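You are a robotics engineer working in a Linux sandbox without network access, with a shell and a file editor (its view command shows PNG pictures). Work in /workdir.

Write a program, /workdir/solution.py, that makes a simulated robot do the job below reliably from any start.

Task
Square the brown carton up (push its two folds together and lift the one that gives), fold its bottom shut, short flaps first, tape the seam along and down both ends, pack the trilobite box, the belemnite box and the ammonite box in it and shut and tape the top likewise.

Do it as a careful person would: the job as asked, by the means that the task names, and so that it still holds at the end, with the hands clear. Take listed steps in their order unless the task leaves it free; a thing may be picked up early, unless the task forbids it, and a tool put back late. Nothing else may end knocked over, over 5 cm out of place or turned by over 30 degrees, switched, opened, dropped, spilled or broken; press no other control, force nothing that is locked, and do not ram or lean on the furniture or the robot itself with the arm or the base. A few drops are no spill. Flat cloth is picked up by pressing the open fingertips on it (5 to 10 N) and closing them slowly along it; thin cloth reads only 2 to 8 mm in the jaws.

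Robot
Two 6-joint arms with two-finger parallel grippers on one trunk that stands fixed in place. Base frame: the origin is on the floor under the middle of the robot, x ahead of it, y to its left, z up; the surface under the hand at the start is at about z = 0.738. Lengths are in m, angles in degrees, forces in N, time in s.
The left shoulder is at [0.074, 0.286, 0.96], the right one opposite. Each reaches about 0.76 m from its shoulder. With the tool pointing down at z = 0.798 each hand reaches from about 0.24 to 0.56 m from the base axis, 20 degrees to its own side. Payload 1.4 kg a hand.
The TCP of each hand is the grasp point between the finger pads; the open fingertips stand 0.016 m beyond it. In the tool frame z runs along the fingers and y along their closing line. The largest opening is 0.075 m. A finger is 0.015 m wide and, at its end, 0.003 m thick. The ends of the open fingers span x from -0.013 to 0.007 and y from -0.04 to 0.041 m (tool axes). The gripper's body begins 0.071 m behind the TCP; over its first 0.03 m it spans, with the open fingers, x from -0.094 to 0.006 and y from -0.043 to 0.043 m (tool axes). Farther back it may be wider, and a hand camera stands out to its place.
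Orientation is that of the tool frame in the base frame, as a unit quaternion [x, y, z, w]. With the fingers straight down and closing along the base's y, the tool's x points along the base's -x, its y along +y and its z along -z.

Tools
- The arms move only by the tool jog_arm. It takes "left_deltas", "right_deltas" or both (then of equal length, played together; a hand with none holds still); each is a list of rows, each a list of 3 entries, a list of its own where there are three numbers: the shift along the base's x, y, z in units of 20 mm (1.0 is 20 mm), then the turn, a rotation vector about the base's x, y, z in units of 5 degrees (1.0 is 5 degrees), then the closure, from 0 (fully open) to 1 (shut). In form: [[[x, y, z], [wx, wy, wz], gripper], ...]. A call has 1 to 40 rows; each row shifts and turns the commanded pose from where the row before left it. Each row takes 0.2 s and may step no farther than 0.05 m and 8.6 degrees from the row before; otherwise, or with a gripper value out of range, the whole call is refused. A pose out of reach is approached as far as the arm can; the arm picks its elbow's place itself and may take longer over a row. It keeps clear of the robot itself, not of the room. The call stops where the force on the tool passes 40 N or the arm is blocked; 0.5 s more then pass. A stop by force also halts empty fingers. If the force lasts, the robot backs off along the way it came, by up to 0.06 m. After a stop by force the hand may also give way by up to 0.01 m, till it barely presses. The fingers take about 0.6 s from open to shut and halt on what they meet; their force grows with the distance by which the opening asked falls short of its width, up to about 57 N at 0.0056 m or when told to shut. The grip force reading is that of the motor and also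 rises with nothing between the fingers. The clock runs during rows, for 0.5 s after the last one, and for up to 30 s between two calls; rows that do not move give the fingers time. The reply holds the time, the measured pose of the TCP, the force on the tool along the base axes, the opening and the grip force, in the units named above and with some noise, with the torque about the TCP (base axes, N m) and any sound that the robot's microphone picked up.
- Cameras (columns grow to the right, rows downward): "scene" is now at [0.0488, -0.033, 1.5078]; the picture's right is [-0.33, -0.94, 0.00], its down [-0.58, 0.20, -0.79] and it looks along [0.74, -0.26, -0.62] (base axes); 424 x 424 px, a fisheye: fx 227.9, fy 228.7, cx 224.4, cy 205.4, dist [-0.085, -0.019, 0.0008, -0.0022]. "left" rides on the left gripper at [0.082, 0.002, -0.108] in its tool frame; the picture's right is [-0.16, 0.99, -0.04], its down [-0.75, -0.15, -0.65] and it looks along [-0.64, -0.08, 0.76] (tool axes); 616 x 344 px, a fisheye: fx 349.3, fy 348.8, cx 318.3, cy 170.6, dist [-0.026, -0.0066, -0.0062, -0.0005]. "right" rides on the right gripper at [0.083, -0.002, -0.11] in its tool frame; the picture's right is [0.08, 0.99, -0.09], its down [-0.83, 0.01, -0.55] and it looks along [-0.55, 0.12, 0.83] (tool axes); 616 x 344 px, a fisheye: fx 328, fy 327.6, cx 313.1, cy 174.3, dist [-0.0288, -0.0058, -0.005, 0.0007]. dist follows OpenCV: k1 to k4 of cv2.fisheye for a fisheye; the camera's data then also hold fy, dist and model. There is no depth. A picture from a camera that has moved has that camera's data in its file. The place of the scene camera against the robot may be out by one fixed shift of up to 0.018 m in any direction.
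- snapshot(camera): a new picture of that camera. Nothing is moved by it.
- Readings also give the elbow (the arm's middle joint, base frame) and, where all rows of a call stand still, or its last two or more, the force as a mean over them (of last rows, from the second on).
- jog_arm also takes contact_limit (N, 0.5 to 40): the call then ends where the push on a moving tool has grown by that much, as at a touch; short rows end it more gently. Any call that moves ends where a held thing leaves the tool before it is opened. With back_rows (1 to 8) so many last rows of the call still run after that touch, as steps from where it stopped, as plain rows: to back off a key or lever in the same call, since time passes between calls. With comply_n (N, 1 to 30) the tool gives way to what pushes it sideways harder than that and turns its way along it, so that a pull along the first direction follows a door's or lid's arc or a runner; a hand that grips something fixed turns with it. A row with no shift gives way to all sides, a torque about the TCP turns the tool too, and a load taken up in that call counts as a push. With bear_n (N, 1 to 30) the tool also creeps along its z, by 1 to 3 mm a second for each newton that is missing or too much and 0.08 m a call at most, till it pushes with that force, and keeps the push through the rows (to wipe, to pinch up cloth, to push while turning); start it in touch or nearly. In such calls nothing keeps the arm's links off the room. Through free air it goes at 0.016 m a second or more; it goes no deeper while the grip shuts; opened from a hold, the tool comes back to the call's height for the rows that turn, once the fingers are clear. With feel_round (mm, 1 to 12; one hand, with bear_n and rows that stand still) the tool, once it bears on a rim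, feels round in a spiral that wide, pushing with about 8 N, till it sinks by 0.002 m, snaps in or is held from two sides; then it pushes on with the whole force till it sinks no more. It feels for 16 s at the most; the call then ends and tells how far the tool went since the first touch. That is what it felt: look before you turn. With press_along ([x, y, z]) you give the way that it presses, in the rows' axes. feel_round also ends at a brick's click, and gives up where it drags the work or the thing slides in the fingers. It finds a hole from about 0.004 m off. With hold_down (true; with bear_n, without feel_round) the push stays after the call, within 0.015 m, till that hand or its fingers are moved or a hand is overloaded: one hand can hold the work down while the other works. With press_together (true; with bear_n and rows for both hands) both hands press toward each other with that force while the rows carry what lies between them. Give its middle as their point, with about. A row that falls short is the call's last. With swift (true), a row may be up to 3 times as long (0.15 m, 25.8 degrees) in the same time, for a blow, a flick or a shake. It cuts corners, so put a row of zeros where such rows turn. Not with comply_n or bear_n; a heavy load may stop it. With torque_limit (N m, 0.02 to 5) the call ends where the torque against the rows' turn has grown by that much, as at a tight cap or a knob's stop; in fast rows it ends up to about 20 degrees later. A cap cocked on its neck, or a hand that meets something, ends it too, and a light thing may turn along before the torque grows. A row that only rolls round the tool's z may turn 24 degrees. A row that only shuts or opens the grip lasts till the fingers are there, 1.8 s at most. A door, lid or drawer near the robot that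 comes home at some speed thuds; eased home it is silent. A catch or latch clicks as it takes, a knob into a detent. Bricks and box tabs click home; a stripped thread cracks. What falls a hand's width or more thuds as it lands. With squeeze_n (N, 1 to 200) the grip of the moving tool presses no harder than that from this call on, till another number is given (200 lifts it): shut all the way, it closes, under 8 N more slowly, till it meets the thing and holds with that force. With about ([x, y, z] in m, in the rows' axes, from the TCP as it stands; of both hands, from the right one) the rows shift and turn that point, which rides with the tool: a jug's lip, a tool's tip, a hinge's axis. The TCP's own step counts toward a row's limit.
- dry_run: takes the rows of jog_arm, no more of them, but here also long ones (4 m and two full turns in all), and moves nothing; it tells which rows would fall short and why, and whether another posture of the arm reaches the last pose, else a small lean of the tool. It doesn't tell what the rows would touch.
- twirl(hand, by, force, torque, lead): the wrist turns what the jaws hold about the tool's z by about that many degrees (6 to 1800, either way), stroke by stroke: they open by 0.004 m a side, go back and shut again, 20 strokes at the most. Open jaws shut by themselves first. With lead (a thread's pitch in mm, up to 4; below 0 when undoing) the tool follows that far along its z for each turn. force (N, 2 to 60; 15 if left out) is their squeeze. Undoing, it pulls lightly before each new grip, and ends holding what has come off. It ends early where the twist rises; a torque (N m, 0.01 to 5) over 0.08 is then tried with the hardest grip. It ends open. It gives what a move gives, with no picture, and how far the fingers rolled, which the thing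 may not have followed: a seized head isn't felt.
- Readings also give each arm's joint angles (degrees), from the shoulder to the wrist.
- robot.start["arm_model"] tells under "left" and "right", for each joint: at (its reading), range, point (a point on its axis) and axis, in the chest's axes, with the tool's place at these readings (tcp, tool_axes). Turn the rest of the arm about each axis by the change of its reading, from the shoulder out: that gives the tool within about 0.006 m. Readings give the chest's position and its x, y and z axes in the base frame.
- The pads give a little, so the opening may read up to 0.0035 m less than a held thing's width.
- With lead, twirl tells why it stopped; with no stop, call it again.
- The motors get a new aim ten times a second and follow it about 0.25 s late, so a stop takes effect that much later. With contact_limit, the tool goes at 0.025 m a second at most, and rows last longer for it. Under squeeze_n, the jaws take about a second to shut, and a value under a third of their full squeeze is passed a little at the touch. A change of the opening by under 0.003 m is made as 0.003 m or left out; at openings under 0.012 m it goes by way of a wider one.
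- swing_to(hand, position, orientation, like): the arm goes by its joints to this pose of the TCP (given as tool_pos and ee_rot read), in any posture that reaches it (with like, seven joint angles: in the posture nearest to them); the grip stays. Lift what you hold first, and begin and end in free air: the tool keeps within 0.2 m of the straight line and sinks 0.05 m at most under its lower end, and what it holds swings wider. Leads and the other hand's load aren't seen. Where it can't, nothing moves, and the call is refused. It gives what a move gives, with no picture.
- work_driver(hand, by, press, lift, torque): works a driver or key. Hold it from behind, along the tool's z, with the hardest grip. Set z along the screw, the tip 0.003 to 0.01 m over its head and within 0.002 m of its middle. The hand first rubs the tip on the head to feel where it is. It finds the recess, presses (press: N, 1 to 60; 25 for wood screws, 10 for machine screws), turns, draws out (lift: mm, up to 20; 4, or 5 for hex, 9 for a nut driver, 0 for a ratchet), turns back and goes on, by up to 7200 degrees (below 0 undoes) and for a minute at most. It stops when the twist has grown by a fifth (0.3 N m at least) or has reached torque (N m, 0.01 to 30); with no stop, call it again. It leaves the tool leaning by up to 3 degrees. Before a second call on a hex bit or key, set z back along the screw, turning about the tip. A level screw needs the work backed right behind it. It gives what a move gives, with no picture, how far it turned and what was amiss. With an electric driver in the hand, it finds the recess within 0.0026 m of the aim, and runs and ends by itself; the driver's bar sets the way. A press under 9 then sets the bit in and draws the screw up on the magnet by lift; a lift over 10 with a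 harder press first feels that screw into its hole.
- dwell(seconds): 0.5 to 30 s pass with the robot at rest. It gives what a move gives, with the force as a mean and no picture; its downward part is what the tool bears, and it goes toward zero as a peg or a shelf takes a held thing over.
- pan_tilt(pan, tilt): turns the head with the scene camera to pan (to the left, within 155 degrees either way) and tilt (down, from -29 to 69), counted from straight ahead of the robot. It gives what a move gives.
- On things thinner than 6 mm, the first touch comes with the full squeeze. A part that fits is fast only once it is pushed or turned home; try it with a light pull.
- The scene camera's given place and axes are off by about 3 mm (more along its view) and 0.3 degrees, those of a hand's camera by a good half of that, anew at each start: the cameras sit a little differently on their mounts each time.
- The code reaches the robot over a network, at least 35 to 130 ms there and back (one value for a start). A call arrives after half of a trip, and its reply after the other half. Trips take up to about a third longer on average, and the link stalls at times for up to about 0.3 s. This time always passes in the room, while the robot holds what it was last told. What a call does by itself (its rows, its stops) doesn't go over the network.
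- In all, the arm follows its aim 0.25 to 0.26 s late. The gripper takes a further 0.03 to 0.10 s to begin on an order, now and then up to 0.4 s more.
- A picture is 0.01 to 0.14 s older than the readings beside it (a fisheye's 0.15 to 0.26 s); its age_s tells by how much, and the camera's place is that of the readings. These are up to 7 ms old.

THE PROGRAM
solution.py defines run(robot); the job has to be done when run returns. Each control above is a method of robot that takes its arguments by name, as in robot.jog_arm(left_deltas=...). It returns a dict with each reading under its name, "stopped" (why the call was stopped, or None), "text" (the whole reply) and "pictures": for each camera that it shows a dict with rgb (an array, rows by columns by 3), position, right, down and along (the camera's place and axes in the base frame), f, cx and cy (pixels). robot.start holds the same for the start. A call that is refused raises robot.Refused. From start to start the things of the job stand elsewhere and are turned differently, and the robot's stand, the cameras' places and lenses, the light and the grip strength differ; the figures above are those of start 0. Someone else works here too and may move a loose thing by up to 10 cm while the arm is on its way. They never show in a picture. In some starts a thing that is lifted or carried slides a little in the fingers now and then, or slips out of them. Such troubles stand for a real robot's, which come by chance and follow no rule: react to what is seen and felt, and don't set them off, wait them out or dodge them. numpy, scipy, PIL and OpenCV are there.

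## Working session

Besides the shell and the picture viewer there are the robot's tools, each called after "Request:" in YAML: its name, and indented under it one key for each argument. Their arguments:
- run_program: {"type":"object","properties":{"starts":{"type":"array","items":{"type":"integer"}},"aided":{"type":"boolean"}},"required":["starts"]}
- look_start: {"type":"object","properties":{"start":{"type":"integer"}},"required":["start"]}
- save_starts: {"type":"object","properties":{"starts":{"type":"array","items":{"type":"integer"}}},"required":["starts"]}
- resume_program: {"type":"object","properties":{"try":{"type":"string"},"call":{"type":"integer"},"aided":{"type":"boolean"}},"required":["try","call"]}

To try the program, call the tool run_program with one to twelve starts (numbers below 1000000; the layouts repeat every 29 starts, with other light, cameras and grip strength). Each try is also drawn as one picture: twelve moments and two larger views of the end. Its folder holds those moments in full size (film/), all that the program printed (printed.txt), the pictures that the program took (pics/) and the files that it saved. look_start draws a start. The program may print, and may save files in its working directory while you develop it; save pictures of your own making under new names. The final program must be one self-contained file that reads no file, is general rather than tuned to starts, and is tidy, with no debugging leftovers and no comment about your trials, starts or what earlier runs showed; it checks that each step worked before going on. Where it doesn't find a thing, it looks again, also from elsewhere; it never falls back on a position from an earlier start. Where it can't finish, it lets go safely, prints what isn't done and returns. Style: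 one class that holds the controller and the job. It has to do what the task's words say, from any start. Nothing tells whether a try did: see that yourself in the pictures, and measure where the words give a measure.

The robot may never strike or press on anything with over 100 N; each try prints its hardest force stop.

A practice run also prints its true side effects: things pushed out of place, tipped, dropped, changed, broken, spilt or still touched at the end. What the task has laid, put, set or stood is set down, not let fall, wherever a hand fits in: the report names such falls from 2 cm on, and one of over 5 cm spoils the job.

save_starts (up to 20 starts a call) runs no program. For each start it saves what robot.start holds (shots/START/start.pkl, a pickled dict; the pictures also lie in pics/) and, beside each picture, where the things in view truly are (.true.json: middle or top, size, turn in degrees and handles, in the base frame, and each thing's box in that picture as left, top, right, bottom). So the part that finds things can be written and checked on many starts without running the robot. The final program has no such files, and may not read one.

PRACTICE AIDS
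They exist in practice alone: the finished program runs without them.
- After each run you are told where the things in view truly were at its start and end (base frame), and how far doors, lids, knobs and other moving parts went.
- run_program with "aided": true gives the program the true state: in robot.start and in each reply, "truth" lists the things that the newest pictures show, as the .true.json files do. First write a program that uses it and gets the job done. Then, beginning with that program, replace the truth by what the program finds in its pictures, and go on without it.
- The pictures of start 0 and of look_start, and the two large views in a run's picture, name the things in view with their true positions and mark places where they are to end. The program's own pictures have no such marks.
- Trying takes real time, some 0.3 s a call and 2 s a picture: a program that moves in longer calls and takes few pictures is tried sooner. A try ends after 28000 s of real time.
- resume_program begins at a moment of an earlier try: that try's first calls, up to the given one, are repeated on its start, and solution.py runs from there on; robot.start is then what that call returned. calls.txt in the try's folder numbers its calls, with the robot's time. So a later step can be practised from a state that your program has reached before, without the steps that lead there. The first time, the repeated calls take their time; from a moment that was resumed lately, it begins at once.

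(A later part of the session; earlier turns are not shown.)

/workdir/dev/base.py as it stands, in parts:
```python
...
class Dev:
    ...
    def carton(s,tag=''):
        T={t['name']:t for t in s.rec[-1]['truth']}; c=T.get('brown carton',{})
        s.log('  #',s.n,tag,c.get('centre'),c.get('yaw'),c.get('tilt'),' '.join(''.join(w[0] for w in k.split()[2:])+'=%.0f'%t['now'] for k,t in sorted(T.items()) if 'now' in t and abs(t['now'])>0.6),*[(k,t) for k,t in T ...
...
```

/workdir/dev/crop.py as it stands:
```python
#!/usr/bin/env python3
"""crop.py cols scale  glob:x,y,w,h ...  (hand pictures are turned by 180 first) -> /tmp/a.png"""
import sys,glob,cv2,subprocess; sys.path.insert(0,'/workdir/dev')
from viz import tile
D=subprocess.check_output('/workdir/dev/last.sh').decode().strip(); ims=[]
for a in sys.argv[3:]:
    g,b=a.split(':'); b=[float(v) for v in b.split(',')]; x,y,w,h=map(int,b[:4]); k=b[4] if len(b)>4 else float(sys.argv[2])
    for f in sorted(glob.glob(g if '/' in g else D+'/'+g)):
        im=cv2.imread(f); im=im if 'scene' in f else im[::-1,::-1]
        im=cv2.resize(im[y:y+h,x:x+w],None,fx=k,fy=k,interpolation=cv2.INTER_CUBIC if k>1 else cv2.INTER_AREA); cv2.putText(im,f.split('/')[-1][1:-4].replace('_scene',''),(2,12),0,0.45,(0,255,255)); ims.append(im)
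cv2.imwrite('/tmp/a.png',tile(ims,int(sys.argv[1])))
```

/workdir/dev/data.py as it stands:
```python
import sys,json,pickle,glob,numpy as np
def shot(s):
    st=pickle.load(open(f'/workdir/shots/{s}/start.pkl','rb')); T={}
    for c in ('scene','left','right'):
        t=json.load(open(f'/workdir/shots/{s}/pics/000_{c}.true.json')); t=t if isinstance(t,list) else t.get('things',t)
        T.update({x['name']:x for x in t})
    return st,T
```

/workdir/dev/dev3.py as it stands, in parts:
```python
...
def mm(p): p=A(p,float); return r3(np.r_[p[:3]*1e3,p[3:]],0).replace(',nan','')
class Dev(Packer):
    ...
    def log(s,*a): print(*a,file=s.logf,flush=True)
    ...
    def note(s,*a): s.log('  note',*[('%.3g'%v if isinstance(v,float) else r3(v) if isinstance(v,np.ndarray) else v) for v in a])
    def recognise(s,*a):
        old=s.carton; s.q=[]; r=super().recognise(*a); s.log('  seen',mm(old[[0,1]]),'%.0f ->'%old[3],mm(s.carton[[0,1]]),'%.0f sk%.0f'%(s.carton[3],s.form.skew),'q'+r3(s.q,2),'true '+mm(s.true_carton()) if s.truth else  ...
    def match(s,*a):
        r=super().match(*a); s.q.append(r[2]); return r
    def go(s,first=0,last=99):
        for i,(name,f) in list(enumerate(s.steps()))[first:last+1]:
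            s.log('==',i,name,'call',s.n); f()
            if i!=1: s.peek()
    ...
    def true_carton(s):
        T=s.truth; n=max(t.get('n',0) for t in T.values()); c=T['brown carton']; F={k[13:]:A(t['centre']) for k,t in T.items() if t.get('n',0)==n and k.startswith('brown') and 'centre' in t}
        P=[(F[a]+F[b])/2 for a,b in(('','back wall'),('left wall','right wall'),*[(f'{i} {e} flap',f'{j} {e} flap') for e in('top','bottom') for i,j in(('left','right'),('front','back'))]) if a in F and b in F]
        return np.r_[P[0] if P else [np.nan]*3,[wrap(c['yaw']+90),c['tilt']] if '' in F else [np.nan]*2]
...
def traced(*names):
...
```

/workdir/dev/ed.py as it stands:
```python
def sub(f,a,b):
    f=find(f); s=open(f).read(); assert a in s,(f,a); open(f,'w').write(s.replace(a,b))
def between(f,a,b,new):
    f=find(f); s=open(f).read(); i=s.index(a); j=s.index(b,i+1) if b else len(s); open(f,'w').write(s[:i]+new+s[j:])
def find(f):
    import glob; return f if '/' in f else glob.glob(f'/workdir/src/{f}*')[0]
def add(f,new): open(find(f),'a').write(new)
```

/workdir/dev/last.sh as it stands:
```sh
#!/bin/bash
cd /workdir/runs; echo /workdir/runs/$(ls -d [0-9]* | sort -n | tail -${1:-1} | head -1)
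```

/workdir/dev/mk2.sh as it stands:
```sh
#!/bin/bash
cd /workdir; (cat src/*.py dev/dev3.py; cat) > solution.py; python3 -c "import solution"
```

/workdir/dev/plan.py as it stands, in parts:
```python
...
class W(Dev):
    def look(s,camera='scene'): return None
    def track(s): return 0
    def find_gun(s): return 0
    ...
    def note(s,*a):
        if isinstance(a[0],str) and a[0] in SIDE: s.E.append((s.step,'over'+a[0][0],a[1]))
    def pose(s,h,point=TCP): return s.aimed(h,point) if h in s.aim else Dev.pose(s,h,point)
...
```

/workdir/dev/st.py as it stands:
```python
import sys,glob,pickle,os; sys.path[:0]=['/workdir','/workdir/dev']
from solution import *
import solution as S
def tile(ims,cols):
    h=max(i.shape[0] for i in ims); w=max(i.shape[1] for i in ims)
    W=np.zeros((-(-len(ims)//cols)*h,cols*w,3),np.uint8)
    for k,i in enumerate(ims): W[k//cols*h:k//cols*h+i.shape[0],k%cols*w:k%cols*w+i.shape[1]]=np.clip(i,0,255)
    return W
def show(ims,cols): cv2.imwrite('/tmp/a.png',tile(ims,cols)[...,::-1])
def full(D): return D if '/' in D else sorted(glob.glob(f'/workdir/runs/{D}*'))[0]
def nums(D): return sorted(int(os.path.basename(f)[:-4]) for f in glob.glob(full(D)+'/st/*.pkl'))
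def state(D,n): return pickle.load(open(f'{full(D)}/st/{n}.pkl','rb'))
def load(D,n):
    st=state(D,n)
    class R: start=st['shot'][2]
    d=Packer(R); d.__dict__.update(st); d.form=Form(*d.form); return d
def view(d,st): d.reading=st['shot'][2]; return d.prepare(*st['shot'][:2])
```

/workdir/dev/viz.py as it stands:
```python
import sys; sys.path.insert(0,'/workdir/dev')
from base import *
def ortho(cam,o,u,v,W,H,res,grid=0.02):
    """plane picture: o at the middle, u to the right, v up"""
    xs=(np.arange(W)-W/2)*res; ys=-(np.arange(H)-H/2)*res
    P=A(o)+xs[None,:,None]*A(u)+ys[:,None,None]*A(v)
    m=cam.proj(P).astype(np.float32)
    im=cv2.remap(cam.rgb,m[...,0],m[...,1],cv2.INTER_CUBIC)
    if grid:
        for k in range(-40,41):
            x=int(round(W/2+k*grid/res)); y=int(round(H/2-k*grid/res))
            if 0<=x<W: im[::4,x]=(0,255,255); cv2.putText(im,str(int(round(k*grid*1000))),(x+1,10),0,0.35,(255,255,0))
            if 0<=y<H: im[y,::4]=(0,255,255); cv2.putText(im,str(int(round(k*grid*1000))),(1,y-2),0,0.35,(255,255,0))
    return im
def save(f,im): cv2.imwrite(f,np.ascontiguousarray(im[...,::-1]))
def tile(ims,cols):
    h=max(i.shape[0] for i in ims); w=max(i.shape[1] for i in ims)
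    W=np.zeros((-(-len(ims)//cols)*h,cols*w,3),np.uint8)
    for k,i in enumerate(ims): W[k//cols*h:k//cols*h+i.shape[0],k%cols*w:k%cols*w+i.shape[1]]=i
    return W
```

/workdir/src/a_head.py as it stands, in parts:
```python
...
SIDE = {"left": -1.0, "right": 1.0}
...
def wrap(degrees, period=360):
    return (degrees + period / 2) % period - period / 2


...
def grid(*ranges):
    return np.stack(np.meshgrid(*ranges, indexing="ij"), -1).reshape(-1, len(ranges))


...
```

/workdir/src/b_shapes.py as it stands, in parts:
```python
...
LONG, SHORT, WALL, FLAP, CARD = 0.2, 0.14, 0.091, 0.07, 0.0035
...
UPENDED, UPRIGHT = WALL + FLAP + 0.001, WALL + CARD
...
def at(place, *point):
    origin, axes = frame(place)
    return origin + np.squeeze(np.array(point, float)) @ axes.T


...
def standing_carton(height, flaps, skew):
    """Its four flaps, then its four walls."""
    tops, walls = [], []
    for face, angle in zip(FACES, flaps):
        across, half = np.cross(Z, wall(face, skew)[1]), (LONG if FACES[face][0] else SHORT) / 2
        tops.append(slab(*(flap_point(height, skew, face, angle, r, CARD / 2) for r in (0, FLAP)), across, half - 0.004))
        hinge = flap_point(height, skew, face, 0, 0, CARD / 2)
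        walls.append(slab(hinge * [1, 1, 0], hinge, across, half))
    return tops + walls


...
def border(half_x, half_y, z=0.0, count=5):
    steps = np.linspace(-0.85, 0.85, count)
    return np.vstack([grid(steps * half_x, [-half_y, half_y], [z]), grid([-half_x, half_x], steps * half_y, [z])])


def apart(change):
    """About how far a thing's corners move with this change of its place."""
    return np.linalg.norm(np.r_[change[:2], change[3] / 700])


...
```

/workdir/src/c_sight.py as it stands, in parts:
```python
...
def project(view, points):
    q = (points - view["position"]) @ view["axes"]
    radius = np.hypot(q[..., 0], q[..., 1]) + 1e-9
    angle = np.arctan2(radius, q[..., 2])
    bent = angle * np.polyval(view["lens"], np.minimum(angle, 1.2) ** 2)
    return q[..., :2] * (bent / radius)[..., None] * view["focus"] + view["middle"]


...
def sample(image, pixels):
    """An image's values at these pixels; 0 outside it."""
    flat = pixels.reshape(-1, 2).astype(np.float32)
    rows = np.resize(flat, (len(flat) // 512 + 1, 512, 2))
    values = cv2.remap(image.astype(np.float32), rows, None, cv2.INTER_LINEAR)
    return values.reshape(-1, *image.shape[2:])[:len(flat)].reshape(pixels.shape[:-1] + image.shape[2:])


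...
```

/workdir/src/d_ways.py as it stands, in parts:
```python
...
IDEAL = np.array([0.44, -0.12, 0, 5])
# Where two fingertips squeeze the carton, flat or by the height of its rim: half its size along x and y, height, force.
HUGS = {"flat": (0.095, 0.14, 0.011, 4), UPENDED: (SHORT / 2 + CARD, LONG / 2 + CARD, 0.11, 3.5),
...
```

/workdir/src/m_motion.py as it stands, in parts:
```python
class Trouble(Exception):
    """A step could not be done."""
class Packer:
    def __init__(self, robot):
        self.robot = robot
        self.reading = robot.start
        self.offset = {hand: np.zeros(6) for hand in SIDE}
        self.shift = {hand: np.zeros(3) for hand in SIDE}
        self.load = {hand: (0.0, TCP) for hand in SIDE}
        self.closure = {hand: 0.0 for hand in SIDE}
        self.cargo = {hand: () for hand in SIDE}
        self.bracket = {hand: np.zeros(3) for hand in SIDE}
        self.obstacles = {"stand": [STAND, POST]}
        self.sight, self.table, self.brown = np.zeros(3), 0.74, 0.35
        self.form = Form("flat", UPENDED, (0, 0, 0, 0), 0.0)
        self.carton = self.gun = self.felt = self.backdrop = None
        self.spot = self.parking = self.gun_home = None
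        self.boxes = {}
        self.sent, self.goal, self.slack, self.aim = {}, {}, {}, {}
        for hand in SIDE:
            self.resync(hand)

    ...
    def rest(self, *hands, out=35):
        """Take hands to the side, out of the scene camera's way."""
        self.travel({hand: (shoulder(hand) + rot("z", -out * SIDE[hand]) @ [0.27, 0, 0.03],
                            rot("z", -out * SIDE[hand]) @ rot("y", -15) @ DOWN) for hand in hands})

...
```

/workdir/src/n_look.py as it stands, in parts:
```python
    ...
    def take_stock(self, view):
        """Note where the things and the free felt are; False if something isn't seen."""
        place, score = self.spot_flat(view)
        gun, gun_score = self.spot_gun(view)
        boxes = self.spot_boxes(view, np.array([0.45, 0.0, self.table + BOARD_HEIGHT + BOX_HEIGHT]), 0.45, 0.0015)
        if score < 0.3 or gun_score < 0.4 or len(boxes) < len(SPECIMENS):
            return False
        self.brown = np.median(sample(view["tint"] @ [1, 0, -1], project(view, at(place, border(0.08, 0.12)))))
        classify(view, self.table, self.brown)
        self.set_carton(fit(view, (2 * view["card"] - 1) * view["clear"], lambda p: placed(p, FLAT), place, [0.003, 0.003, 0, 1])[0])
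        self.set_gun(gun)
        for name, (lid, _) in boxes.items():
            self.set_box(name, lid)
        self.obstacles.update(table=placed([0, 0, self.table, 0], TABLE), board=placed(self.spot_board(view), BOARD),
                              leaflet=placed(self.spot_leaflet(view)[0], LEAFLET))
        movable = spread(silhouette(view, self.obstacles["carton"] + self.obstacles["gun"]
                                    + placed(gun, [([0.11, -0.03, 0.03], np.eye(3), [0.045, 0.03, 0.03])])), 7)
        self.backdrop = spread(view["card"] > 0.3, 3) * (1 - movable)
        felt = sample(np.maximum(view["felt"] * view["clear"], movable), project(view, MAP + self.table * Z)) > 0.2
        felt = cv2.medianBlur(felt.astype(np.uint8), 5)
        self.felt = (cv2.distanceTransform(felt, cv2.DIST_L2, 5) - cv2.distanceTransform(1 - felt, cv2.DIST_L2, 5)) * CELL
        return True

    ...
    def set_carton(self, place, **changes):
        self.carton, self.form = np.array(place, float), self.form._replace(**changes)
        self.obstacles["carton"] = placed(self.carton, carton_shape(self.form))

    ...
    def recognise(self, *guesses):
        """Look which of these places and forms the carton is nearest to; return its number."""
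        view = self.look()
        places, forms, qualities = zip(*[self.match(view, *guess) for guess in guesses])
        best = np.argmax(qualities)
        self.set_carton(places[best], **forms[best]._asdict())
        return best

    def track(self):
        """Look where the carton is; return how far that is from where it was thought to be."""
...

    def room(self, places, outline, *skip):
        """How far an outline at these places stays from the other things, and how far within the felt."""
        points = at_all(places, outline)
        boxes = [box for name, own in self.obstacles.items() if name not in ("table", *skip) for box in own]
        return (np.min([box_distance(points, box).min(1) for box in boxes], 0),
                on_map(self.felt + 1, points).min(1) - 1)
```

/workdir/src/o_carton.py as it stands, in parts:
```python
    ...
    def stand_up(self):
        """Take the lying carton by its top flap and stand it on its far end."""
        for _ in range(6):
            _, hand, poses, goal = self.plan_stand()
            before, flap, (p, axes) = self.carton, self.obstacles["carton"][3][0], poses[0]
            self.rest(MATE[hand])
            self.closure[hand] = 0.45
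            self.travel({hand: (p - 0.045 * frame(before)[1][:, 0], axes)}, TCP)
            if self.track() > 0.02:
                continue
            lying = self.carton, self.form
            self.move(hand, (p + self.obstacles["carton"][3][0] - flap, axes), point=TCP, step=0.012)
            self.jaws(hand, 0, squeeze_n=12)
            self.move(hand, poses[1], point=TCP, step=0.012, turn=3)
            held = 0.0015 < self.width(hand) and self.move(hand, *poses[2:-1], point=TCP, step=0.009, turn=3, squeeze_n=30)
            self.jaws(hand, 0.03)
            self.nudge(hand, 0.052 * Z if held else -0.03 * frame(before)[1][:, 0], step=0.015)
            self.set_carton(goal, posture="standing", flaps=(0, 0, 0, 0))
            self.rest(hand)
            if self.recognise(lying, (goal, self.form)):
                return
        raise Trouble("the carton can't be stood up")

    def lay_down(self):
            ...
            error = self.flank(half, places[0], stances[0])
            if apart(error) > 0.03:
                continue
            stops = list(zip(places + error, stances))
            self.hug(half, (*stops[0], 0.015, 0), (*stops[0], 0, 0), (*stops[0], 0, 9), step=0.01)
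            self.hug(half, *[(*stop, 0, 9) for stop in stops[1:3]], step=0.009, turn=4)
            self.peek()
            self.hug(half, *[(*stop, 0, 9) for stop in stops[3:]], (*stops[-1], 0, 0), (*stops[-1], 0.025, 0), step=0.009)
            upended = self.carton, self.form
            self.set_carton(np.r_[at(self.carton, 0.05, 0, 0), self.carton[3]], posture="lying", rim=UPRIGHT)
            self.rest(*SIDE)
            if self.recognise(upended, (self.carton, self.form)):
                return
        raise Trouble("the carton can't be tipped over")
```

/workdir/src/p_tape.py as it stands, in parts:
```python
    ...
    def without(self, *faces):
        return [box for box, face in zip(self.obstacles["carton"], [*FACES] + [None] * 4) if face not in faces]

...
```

```bash
cd /workdir; dev/lg | grep -v settle | sed -n '1,42p'
```

```text
== 6 tipping the carton over call 211
212 t420 travel<flank l [430,-98,879] e[-4,-1,-2] | r [469,-378,884] e[2,4,4] 
 seen [450,-239] 6 -> [458,-233] 8 sk0 true [452,-231,864,-170,90]
214 t423 hug l [440,-127,859] e[-3,4,3] F[1,-5,-1] | r [473,-338,849] e[-1,-3,-6] F[-1,3,1] C=[452,-230,865,-169,90]
215 t425 hug l [429,-64,852] e[1,3,-4] | r [457,-356,853] e[4,-3,-2] C=[436,-208,864,-173,90]
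 seen [440,-210] 5 -> [444,-210] 6 sk0 true [436,-208,864,-173,90]
 note left 1
 note right 1
217 t432 travel<flank l [401,-70,877] e[-2,0,-4] | r [432,-355,879] e[-1,0,-2] 
 seen [444,-210] 6 -> [444,-210] 6 sk0 true [436,-208,864,-173,90]
219 t434 hug<lay_down l [407,-110,861] e[0,0,6] F[1,-12,-2] | r [424,-313,849] e[-6,2,-6] F[-1,8,2] C=[438,-209,865,-173,90]
220 t437 hug<lay_down l [382,-111,902] e[9,2,-1] F[-1,-8,1] | r [393,-315,903] e[-1,3,1] F[-1,8,1] C=[389,-211,876,-178,17]
 # 221 scene C=[387,-210,876,-178,17]
222 t442 hug<lay_down l [475,-76,836] e[0,2,-6] | r [503,-334,844] e[1,-2,1] C=[474,-204,821,-172,0]
223 t447 travel<rest l [281,456,992] e[-1,1,2] | r [281,-454,993] e[-1,1,3] 
 seen [493,-205] 6 -> [482,-205] 6 sk0 true [474,-204,821,-172,0]
== 7 standing it upright call 225
! plan_stand (0.244 right (([378,-196,896] z[0.92,-0.24,-0.32]x[-0.22,-0.97,0.12]) ([403,-206,950] z[0.88,-0.17,-0.44]x[-0.11,-0.98,0.16]) ([426,-203,975] z[0.73,-0.16,-0.66]x[0,-0.97,0.24]) ([445,-19
226 t449 travel<rest l [279,456,992] e[-3,1,2] 
227 t455 travel<stand_up r [344,-206,887] e[-4,-4,-3] w41 
 seen [482,-205] 6 -> [485,-205] 4 sk0 true [474,-204,821,-172,0]
229 t457 stand_up r [381,-196,895] e[0,-1,0] w41 
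230 t460 jaws<stand_up r [388,-191,905] e[7,4,10] w4 C=[478,-202,822,-174,1] btf=-12
231 t462 stand_up r [404,-207,952] e[2,-1,2] w3 C=[476,-212,852,-168,14]
232 t468 stand_up r [495,-168,903] e[2,2,6] w3 C=[444,-211,806,-159,83]
233 t470 jaws<stand_up r [495,-166,903] e[2,3,6] w30 C=[445,-210,795,-158,90]
234 t471 stand_up r [496,-171,929] e[1,0,-4] w30 
235 t476 travel<rest r [280,-456,990] e[-1,-1,0] w30 
 seen [440,-210] 20 -> [491,-201] 22 sk0 true [445,-210,795,-158,90]
! plan_stand (0.407 right (([404,-258,896] z[0.74,0.49,-0.46]x[-0.51,0.85,0.08]) ([416,-232,950] z[0.79,0.4,-0.46]x[-0.42,0.91,0.08]) ([435,-223,975] z[0.65,0.31,-0.7]x[-0.32,0.94,0.12]) ([453,-222,96
237 t479 travel<rest l [279,456,992] e[-3,1,2] 
238 t482 travel<stand_up r [373,-268,882] e[-3,1,-6] w41 
 seen [491,-201] 22 -> [491,-203] 22 sk0 true [445,-210,795,-158,90]
240 t484 stand_up r [402,-258,892] e[-1,2,-4] w41 C=[485,-202,795,-148,90]
241 t487 jaws<stand_up r [406,-260,893] e[2,0,-3] 
242 t489 stand_up r [416,-233,953] e[1,-1,3] 
243 t490 jaws<stand_up r [416,-233,952] e[0,-1,2] w30 
244 t491 stand_up r [402,-241,945] e[0,-2,2] w30 
245 t494 travel<rest r [283,-457,988] e[2,-2,-2] w30 
 seen [440,-210] 5 -> [528,-186] 33 sk0 true [485,-202,795,-148,90]
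! plan_stand (0.51 right (([442,-242,896] z[0.71,0.67,-0.2]x[-0.68,0.73,0.04]) ([433,-206,950] z[0.74,0.5,-0.46]x[-0.52,0.85,0.08]) ([443,-195,975] z[0.62,0.36,-0.7]x[-0.39,0.91,0.12]) ([456,-196,969]
247 t497 travel<rest l [279,456,992] e[-3,1,2] 
```

```bash
cd /workdir; grep seen runs/073*/log.txt | head -7 | cut -c1-90; dev/crop.py 3 2.2 'v224_scene.png:150,120,170,170' 'v236_scene.png:150,120,170,170' 'v211_scene.png:150,120,170,170' "$PWD/runs/068_start17/v058_scene.png:150,120,170,170"
```

```text
  seen [450,-239] 6 -> [458,-233] 8 sk0 q[0.96] true [452,-231,864,-170,90]
  seen [440,-210] 5 -> [444,-210] 6 sk0 q[0.96] true [436,-208,864,-173,90]
  seen [444,-210] 6 -> [444,-210] 6 sk0 q[0.95] true [436,-208,864,-173,90]
  seen [493,-205] 6 -> [482,-205] 6 sk0 q[0.94,0.96] true [474,-204,821,-172,0]
  seen [482,-205] 6 -> [485,-205] 4 sk0 q[0.97] true [474,-204,821,-172,0]
  seen [440,-210] 20 -> [491,-201] 22 sk0 q[0.95,0.86] true [445,-210,795,-158,90]
  seen [491,-201] 22 -> [491,-203] 22 sk0 q[0.95] true [445,-210,795,-158,90]
```

View /tmp/a.png

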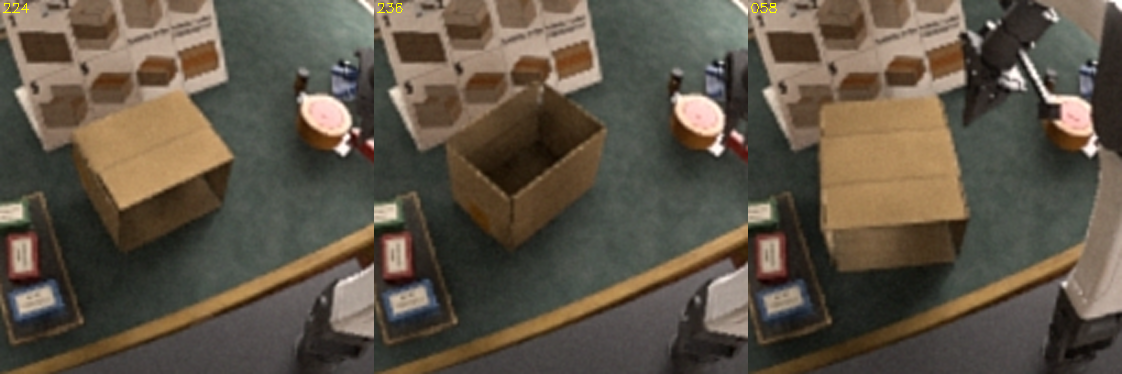

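```bash
cd /workdir; cat > /tmp/t.py <<'E'
from st import *
ims=[]
for D,n in (('073',224),('073',236),('072',211),('070',72),('072',160)):
    st=state(D,n); d=load(D,n); v=view(d,st)
    p,f,q=d.match(v,d.carton,d.form)
    top=.147 if f.posture=='lying' else f.rim+(FLAP if f.flaps[2]==0 else CARD)
    T=lambda x:np.median(sample(v['tint'],project(v,at(p,grid(x,np.linspace(-.08,.08,9),[top])))).reshape(len(x),-1,3),0)
    a,b=T([-.012,0,.012]),T([-.05,-.04,.04,.05])
    print(D,n,'%.2f'%q,np.median(a,0).round(2),np.median(b,0).round(2),((a-b)@[1,0,-1]).round(2))
    ims+= [cv2.resize(np.dstack([v['card']*255,v['felt']*120,255-v['clear']*255])[120:290,150:320].astype(np.float32),None,fx=1.3,fy=1.3)]
print(d.brown)
show(ims,5)
E
dev/py /tmp/t.py
```

```text
073 224 0.96 [0.91 0.61 0.31] [0.87 0.57 0.33] [0.06 0.05 0.07 0.06 0.04 0.07 0.01 0.07 0.06]
073 236 0.86 [-0.17 -0.53 -0.91] [-0.08 -0.43 -0.8 ] [ 0.06  0.11  0.08 -0.01  0.    0.03  0.02  0.02  0.02]
072 211 0.96 [1.05 0.65 0.27] [0.97 0.67 0.38] [-0.08 -0.02  0.05  0.12  0.2   0.32  0.42  0.54  0.56]
070 72 0.95 [-0.07 -0.43 -0.83] [ 0.05 -0.29 -0.62] [ 0.15  0.16 -0.09 -0.03  0.2   0.15  0.08  0.03  0.1 ]
072 160 0.96 [0.94 0.52 0.13] [0.86 0.55 0.26] [-0.02  0.01  0.    0.16  0.48  0.43  0.33  0.23  0.13]
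0.5978384
```

View /tmp/a.png

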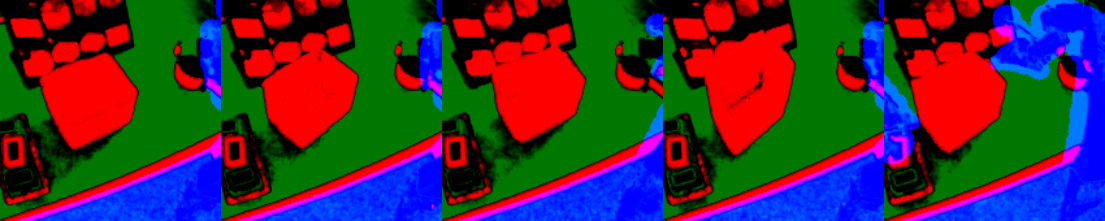

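```bash
cd /workdir; dev/py - <<'E'
from ed import *
sub('b_','"""Its four flaps, then its four walls."""','"""Its four flaps, then its four walls, then its floor if it is upright."""')
sub('b_','    return tops + walls\n','    return tops + walls + [(CARD * Z, np.eye(3), np.array([SHORT / 2, LONG / 2, CARD]))] * (height == UPRIGHT)\n')
sub('p_','[None] * 4','[None] * 5')
between('n_','    def recognise','    def room','''    def track(self, view=None):
        """Look where the carton is; return how far that is from where it was thought to be."""
        before = self.carton
        place, form, quality = self.match(view or self.look(), before, self.form)
        self.set_carton(place, skew=form.skew)
        return apart(place - before)

    def top_tint(self, view, across, height):
        """The carton's tint at this height and at these distances from its seam, at eleven stations along the seam."""
        points = at(self.carton, grid(across, np.linspace(-0.085, 0.085, 11), [height]))
        return np.median(sample(view["tint"], project(view, points)).reshape(len(across), -1, 3), 0)

    def is_open(self, view):
        """Whether one looks into the standing carton, which is darker inside than card that faces up."""
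        return np.median(self.top_tint(view, [-0.03, 0, 0.03], self.form.rim + FLAP)) < self.light - 0.45

    def stripe(self, view):
        """How much the seam differs in colour from the card beside it, at each station."""
        seam, beside = (self.top_tint(view, across, self.form.rim + CARD) for across in ([-0.011, 0.011], [-0.052, -0.04, 0.04, 0.052]))
        return np.linalg.norm(seam - beside, axis=1)

''')
sub('n_','''        self.brown = np.median(sample(view["tint"] @ [1, 0, -1], project(view, at(place, border(0.08, 0.12)))))
''','''        red, self.light, blue = np.median(sample(view["tint"], project(view, at(place, border(0.08, 0.12)))), 0)
        self.brown = red - blue
''')
sub('m_','self.sight, self.table, self.brown = np.zeros(3), 0.74, 0.35','self.sight, self.table, self.brown, self.light = np.zeros(3), 0.74, 0.35, 0.6')
between('o_','            if self.recognise(lying, (goal','        raise Trouble("the carton can\'t be stood','''            view = self.look()
            self.track(view)
            if self.is_open(view):
                return
            self.set_carton(before, posture="lying")
            self.track(view)
''')
sub('o_','            lying = self.carton, self.form\n','')
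between('o_','            upended = self.carton, self.form','        raise Trouble("the carton can\'t be tipped','''            before, lying = self.carton, np.r_[at(self.carton, 0.04, 0, 0), self.carton[3]]
            self.set_carton(lying, posture="lying", rim=UPRIGHT)
            self.rest(*SIDE)
            view = self.look()
            self.set_carton(before, posture="standing", rim=UPENDED)
            self.track(view)
            self.note(self.stripe(view))
            if np.median(self.stripe(view)) < TAPED:
                self.set_carton(lying, posture="lying", rim=UPRIGHT)
                return self.track(view)
''')
sub('d_','# Where two fingertips','# From this difference in tint on, the seam counts as taped.\nTAPED = 0.14\n# Where two fingertips')
between('/workdir/dev/dev3.py','    def recognise(s','    def go(','''    def track(s,*a):
        old=s.carton; r=super().track(*a); t=s.true_carton() if s.truth else None
        s.log('  seen',mm(s.carton[:2]),'%.0f'%s.carton[3],'moved %.0f'%(r*1e3),'sk%.0f'%s.form.skew*(abs(s.form.skew)>4.5),'q%.2f'%s.q,'' if t is None else 'err'+mm((s.carton-t[:4])[:2])+'%.0f'%wrap(s.carton[3]-t[3],180)); return r
    def match(s,*a):
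        r=super().match(*a); s.q=r[2]; return r
''')
f='/workdir/dev/plan.py'
sub(f,"def track(s): return 0","def track(s,*a): return 0\n    def is_open(s,v): return True\n    def stripe(s,v): return np.ones(11)*(s.step!=6)")
sub(f,"if isinstance(a[0],str) and a[0] in SIDE","if isinstance(a[0],str) and a[0] in SIDE")
E
dev/mk2.sh <<'E'
traced('lay_strip','plan_box')
def run(robot):
    d=Dev(robot,'073',236); d.track()
    try: d.go(8,10)
    except Trouble as e: d.log('TROUBLE',e)
E
```

```text
(no output)
```

Request:
resume_program:
  try: "073_start17"
  call: 236
  aided: true

```text
start 17: the program crashed; ended at 477 s after 1 calls; force stops 0; side effects: none; picture: runs/074_start17/film.png
truly, at the start (base frame, m): brown carton middle [0.4, -0.171, 0.749], turned -100.0 degrees; trilobite box middle [0.297, 0.035, 0.773], turned 91.0 degrees; brown carton inside top [0.361, -0.163, 0.821], turned -100.0 degrees; belemnite box middle [0.461, 0.043, 0.773], turned -99.0 degrees; ammonite box middle [0.377, 0.035, 0.773], turned 169.0 degrees; brown carton front bottom flap middle [0.32, -0.156, 0.749], turned to 0.0 degrees (shut 90.0, open 0.0); brown carton left bottom flap middle [0.329, -0.127, 0.755], turned to 0.0 degrees (shut 90.0, open 0.0); brown carton back bottom flap middle [0.295, -0.294, 0.758], turned to 0.0 degrees (shut 90.0, open 0.0); brown carton left wall middle [0.405, -0.141, 0.755], turned to 2.0 degrees (shut 90.0, open 0.0); brown carton back wall middle [0.375, -0.308, 0.758], turned to 178.0 degrees (shut 90.0, open 0.0); brown carton front top flap middle [0.48, -0.185, 0.749], turned to 0.0 degrees (shut 90.0, open 0.0); brown carton left top flap middle [0.481, -0.155, 0.755], turned to 0.0 degrees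 (shut 90.0, open 0.0); brown carton back top flap middle [0.455, -0.323, 0.758], turned to 0.0 degrees (shut 90.0, open 0.0); loan board middle [0.377, 0.035, 0.753], turned 90.0 degrees; carton leaflet middle [0.721, -0.25, 0.88], turned -82.0 degrees; red tape gun middle [0.407, -0.552, 0.776], turned -6.0 degrees
truly, at the end (base frame, m): brown carton middle [0.379, -0.239, 0.795], turned 112.0 degrees; trilobite box middle [0.297, 0.035, 0.773], turned 91.0 degrees; brown carton inside top [0.446, -0.213, 0.755], turned 112.0 degrees; belemnite box middle [0.461, 0.043, 0.773], turned -99.0 degrees; ammonite box middle [0.377, 0.035, 0.773], turned 169.0 degrees; brown carton front top flap middle [0.38, -0.239, 0.876], turned to 0.4 degrees (shut 90.0, open 0.0); brown carton left top flap middle [0.482, -0.304, 0.872], turned to 1.1 degrees (shut 90.0, open 0.0); brown carton left wall middle [0.483, -0.305, 0.795], turned to 87.6 degrees (shut 90.0, open 0.0); red tape gun middle [0.435, -0.621, 0.776], turned 20.0 degrees; brown carton left bottom flap middle [0.468, -0.272, 0.753], turned to 89.9 degrees (shut 90.0, open 0.0); brown carton front bottom flap middle [0.413, -0.226, 0.749], turned to 90.3 degrees (shut 90.0, open 0.0); brown carton back top flap middle [0.511, -0.181, 0.876], turned to -0.0 degrees (shut 90.0, open 0.0); brown carton right top flap middle [0.407, -0.115, 0.872], turned to 0.1 degrees (shut 90.0, open 0.0); brown carton back bottom flap middle [0.478, -0.194, 0.749], turned to 90.3 degrees (shut 90.0, open 0.0); brown carton back wall middle [0.511, -0.181, 0.795], turned to 92.4 degrees (shut 90.0, open 0.0); brown carton right wall middle [0.408, -0.115, 0.795], turned to 87.6 degrees (shut 90.0, open 0.0)
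truly, parts that move: brown carton front bottom flap turns from 90 (shut) to 0 (open) degrees: 0 at the start, 0 to 90.3 on the way, 90.3 at the end; brown carton left bottom flap turns from 90 (shut) to 0 (open) degrees: 0 at the start, 0 to 89.9 on the way, 89.9 at the end; brown carton back bottom flap turns from 90 (shut) to 0 (open) degrees: 0 at the start, 0 to 90.3 on the way, 90.3 at the end; brown carton left wall turns from 90 (shut) to 0 (open) degrees: 2 at the start, 2 to 87.6 on the way, 87.6 at the end; brown carton back wall turns from 90 (shut) to 0 (open) degrees: 178 at the start, 92.4 to 178 on the way, 92.4 at the end; brown carton front top flap turns from 90 (shut) to 0 (open) degrees: 0 at the start, 0 to 0.5 on the way, 0.4 at the end; brown carton left top flap turns from 90 (shut) to 0 (open) degrees: 0 at the start, 0 to 1.2 on the way, 1.1 at the end; brown carton back top flap turns from 90 (shut) to 0 (open) degrees: 0 at the start, -12.5 to 0 on the way, -0 at the end
Traceback (most recent call last):
  File "solution.py", line 1741, in run
    d=Dev(robot,'073',236); d.track()
                            ~~~~~~~^^
  File "solution.py", line 1673, in track
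    s.log('  seen',mm(s.carton[:2]),'%.0f'%s.carton[3],'moved %.0f'%(r*1e3),'sk%.0f'%s.form.skew*(abs(s.form.skew)>4.5),'q%.2f'%s.q,'' if t is None else 'err'+mm((s.carton-t[:4])[:2])+'%.0f'%wrap(s.carton[3]-t[3],180)); return r
                                                                            ~~~~~~~~~~~~~~~~~~~~^^~~~~~~~~~~~~~~~~~~~~~
TypeError: can't multiply sequence by non-int of type 'numpy.bool'
```

```bash
cd /workdir; dev/lg | grep -v settle | sed -n '1,75p' | sed 's/<pack//'
```

```text
                                                                            ~~~~~~~~~~~~~~~~~~~~^^~~~~~~~~~~~~~~~~~~~~~
TypeError: can't multiply sequence by non-int of type 'numpy.bool'
```

```bash
cd /workdir; sed -i 's/\*(abs(s.form.skew)>4.5)/*int(abs(s.form.skew)>4.5)/' dev/dev3.py; dev/re; cat dev/fake.py | cut -c1-260
```

```text
#!/usr/bin/env python3
"""fake.py start|runNNN : plays solution.py on a perfect kinematic robot, prints warnings"""
import sys,os,json,pickle,glob,numpy as np; sys.path[:0]=['/workdir','/workdir/dev']; os.makedirs('/tmp/fake',exist_ok=True); os.chdir('/tmp/fake')
import solution as S
from data import shot
from scipy.spatial.transform import Rotation as Rot
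class Fake:
    Refused=ValueError
    def __init__(s,st,T):
        s.r=dict(st,truth=list(T.values()),stopped=None); s.pic=s.r.pop('pictures'); s.r.pop('arm_model',0); s.start=dict(s.r)
        s.c={h:(np.array(s.r[h+'_tool_pos']),S.from_quaternion(s.r[h+'_ee_rot'])) for h in S.SIDE}
    def jog_arm(s,**a):
        s.r['t']+=.65+.2*max(len(a.get(h+'_deltas',[])) for h in S.SIDE)
        for h in S.SIDE:
            for d,w,g in a.get(h+'_deltas',[]):
                p,R=s.c[h]; s.c[h]=p,R=p+np.array(d)*.02,S.turn_by(np.array(w)*5)@R
            if h+'_deltas' in a: s.r.update({h+'_tool_pos':p,h+'_ee_rot':Rot.from_matrix(R).as_quat(),h+'_joint angles':np.insert(S.inverse(h,p,R),2,0),h+'_grip_width':.075*(1-g)})
        return dict(s.r)
    def snapshot(s,camera): return dict(pictures={camera:s.pic[camera]})
    def __getattr__(s,k): return lambda **a: dict(s.r)
if __name__=='__main__':
    S.Packer.miss=lambda *a,**k:np.zeros(3)
    S.run(Fake(*shot(int(sys.argv[1])))); print(open('log.txt').read())
```

Request:
resume_program:
  try: "073_start17"
  call: 236
  aided: true

```text
start 17: the program ran to its end; ended at 580 s after 66 calls; force stops 0; side effects: none; picture: runs/075_start17/film.png
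truly, at the start (base frame, m): brown carton middle [0.4, -0.171, 0.749], turned -100.0 degrees; trilobite box middle [0.297, 0.035, 0.773], turned 91.0 degrees; brown carton inside top [0.361, -0.163, 0.821], turned -100.0 degrees; belemnite box middle [0.461, 0.043, 0.773], turned -99.0 degrees; ammonite box middle [0.377, 0.035, 0.773], turned 169.0 degrees; brown carton front bottom flap middle [0.32, -0.156, 0.749], turned to 0.0 degrees (shut 90.0, open 0.0); brown carton left bottom flap middle [0.329, -0.127, 0.755], turned to 0.0 degrees (shut 90.0, open 0.0); brown carton back bottom flap middle [0.295, -0.294, 0.758], turned to 0.0 degrees (shut 90.0, open 0.0); brown carton left wall middle [0.405, -0.141, 0.755], turned to 2.0 degrees (shut 90.0, open 0.0); brown carton back wall middle [0.375, -0.308, 0.758], turned to 178.0 degrees (shut 90.0, open 0.0); brown carton front top flap middle [0.48, -0.185, 0.749], turned to 0.0 degrees (shut 90.0, open 0.0); brown carton left top flap middle [0.481, -0.155, 0.755], turned to 0.0 degrees (shut 90.0, open 0.0); brown carton back top flap middle [0.455, -0.323, 0.758], turned to 0.0 degrees (shut 90.0, open 0.0); loan board middle [0.377, 0.035, 0.753], turned 90.0 degrees; carton leaflet middle [0.721, -0.25, 0.88], turned -82.0 degrees; red tape gun middle [0.407, -0.552, 0.776], turned -6.0 degrees
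truly, at the end (base frame, m): brown carton middle [0.347, -0.176, 0.795], turned 107.0 degrees; trilobite box middle [0.433, -0.205, 0.773], turned 110.0 degrees; belemnite box middle [0.437, -0.087, 0.773], turned 107.0 degrees; ammonite box middle [0.418, -0.172, 0.809], turned 109.0 degrees; brown carton back top flap middle [0.483, -0.127, 0.876], turned to -1.2 degrees (shut 90.0, open 0.0); brown carton left top flap middle [0.445, -0.248, 0.872], turned to 0.9 degrees (shut 90.0, open 0.0); brown carton front top flap middle [0.347, -0.176, 0.876], turned to 0.4 degrees (shut 90.0, open 0.0); brown carton right top flap middle [0.395, -0.087, 0.848], turned to 71.5 degrees (shut 90.0, open 0.0); brown carton back wall middle [0.482, -0.128, 0.795], turned to 92.4 degrees (shut 90.0, open 0.0); brown carton left wall middle [0.445, -0.249, 0.795], turned to 87.6 degrees (shut 90.0, open 0.0); brown carton right wall middle [0.384, -0.055, 0.795], turned to 87.6 degrees (shut 90.0, open 0.0); brown carton left bottom flap middle [0.433, -0.215, 0.753], turned to 89.9 degrees (shut 90.0, open 0.0); brown carton back bottom flap middle [0.448, -0.138, 0.749], turned to 90.2 degrees (shut 90.0, open 0.0); brown carton front bottom flap middle [0.381, -0.165, 0.749], turned to 90.2 degrees (shut 90.0, open 0.0); brown carton right bottom flap middle [0.396, -0.088, 0.753], turned to 89.9 degrees (shut 90.0, open 0.0); loan board middle [0.377, 0.035, 0.753], turned 90.0 degrees
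truly, parts that move: brown carton front bottom flap turns from 90 (shut) to 0 (open) degrees: 0 at the start, 0 to 90.3 on the way, 90.2 at the end; brown carton left bottom flap turns from 90 (shut) to 0 (open) degrees: 0 at the start, 0 to 89.9 on the way, 89.9 at the end; brown carton back bottom flap turns from 90 (shut) to 0 (open) degrees: 0 at the start, 0 to 90.3 on the way, 90.2 at the end; brown carton left wall turns from 90 (shut) to 0 (open) degrees: 2 at the start, 2 to 87.6 on the way, 87.6 at the end; brown carton back wall turns from 90 (shut) to 0 (open) degrees: 178 at the start, 92.4 to 178 on the way, 92.4 at the end; brown carton front top flap turns from 90 (shut) to 0 (open) degrees: 0 at the start, 0 to 0.4 on the way, 0.4 at the end; brown carton left top flap turns from 90 (shut) to 0 (open) degrees: 0 at the start, 0 to 1.1 on the way, 0.9 at the end; brown carton back top flap turns from 90 (shut) to 0 (open) degrees: 0 at the start, -2.7 to 0 on the way, -1.2 at the end
```

```bash
cd /workdir; dev/lg | grep -v settle | sed -n '1,75p' | sed 's/<pack//'
```

```text
 seen [450,-210] 22 moved 10 q0.97 err[5,0]-0
== 8 packing the trilobite box call 237
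! plan_box (0.304 right 164 [300,34,790,91] None) 
238 t478 travel<rest l [279,456,992] e[-3,1,2] 
239 t483 travel<take_box r [299,48,839] e[-1,2,-1] w75 
 # 240 right 
241 t485 take_box r [297,48,798] e[-2,0,-3] w66 
244 t488 take_box r [296,47,771] e[-2,-1,0] w66 
247 t491 jaws<pick_up r [300,47,770] e[1,-1,0] w46 NEAR {'r:trilobite': -54} tri=[298,35,773,91,0]
248 t492 take_box r [301,45,817] e[2,-3,-4] w46 tri=[297,33,819,91,0]
 # 249 scene C=[446,-210,795]
 seen [450,-209] 21 moved 1 q0.52 err[5,1]nan
250 t496 travel r [464,-247,950] e[1,-5,0] w46 tri=[466,-257,958,110,1]
252 t500 pack r [460,-249,814] e[-4,-2,0] w46 tri=[466,-258,823,110,2]
 # 253 right C=[445,-210,795,-158,90] tri=[467,-258,823,110,1]
254 t501 pack r [461,-247,770] e[-3,-1,0] F[0,0,-2] w46 C=[446,-210,795,-158,90] tri=[466,-258,778,110,1]
255 t502 let_go r [463,-247,770] e[-1,0,1] w46 tri=[467,-258,778,110,1]
256 t504 jaws<let_go r [463,-247,770] e[-2,0,1] w54 tri=[467,-258,773,110,0]
257 t506 pack r [465,-240,929] e[3,2,0] w54 
 # 258 right 
== 9 packing the belemnite box call 259
! plan_box (0.271 right 172 [466,42,790,259] None) 5.9s
260 t513 travel<rest l [279,456,992] e[-3,1,2] 
261 t517 travel<take_box r [466,42,843] e[0,0,2] w75 
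 # 262 right 
263 t518 take_box r [470,45,801] e[-3,-2,0] w67 
266 t521 take_box r [470,44,767] e[-3,-2,-4] w67 
269 t524 jaws<pick_up r [476,48,769] e[3,1,-1] w46 NEAR {'r:belemnite': -58} bel=[464,43,773,-99,0]
270 t526 take_box r [469,43,814] e[-4,-3,-7] w46 bel=[458,39,818,-101,0]
 # 271 scene bel=[459,40,821,-101,1]
 seen [452,-213] 22 moved 5 q0.68 err[7,-3]0
272 t533 travel r [450,-167,953] e[-1,-2,-3] w46 bel=[444,-155,962,112,14]
274 t536 pack r [464,-155,818] e[-3,-1,-2] w46 bel=[460,-146,827,112,14]
 # 275 right C=[446,-210,795,-159,90] bel=[461,-146,827,112,14]
276 t538 pack r [465,-152,783] e[-3,2,7] F[2,1,-6] w46 C=[447,-208,795,-159,90] bel=[461,-144,792,112,15]
277 t538 let_go r [465,-150,783] e[-2,4,8] w46 bel=[462,-142,792,112,15]
278 t541 jaws<let_go r [464,-148,784] e[-4,6,9] w54 C=[448,-208,795,-159,90] bel=[462,-139,773,112,0]
279 t543 pack r [454,-164,936] e[3,1,0] w54 
 # 280 right tri=[468,-256,773,110,0]
== 10 packing the ammonite box call 281
! plan_box (-0.268 right 180 [382,34,790,168] None) 5.1s
282 t550 travel<rest l [279,456,992] e[-3,1,2] 
283 t558 travel<take_box r [392,31,839] e[-1,0,-1] w75 
 # 284 right 
285 t559 take_box r [385,27,797] e[-4,-6,-4] w68 
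288 t562 take_box r [387,31,769] e[-2,-2,-1] w68 
291 t565 jaws<pick_up r [389,30,769] e[0,-3,-2] w46 NEAR {'r:ammonite': -62}
292 t567 take_box r [392,32,819] e[3,-1,-1] w46 amm=[378,37,823,169,0]
 seen [455,-206] 20 moved 8 q0.34 err[7,2]-1
294 t571 travel r [428,-181,955] e[0,0,0] w46 amm=[422,-167,964,116,6]
295 t573 pack r [427,-198,891] e[18,-16,71] w46 rtf=16 amm=[425,-187,905,109,11]
 # 296 right rtf=17 amm=[425,-188,905,109,11]
297 t575 pack r [419,-182,814] e[10,0,39] F[3,-5,-14] w46 heard:thud C=[414,-154,796,-162,91] rtf=129 tri=[434,-207,774,110,1] bel=[435,-90,773,108,1] amm=[417,-173,826,110,10]
298 t576 let_go r [418,-183,814] e[10,0,39] w46 amm=[417,-173,825,110,10]
299 t577 jaws<let_go r [419,-182,814] e[10,0,39] w54 C=[414,-154,795,-162,90] tri=[433,-206,773,110,0] bel=[437,-89,773,107,0] amm=[418,-173,809,109,0]
300 t580 pack r [429,-185,936] e[2,-4,1] w54 C=[414,-152,795,-163,90] rtf=72 tri=[433,-205,773,110,0] bel=[437,-87,773,107,0] amm=[418,-172,809,109,0]
 # 301 right 
```

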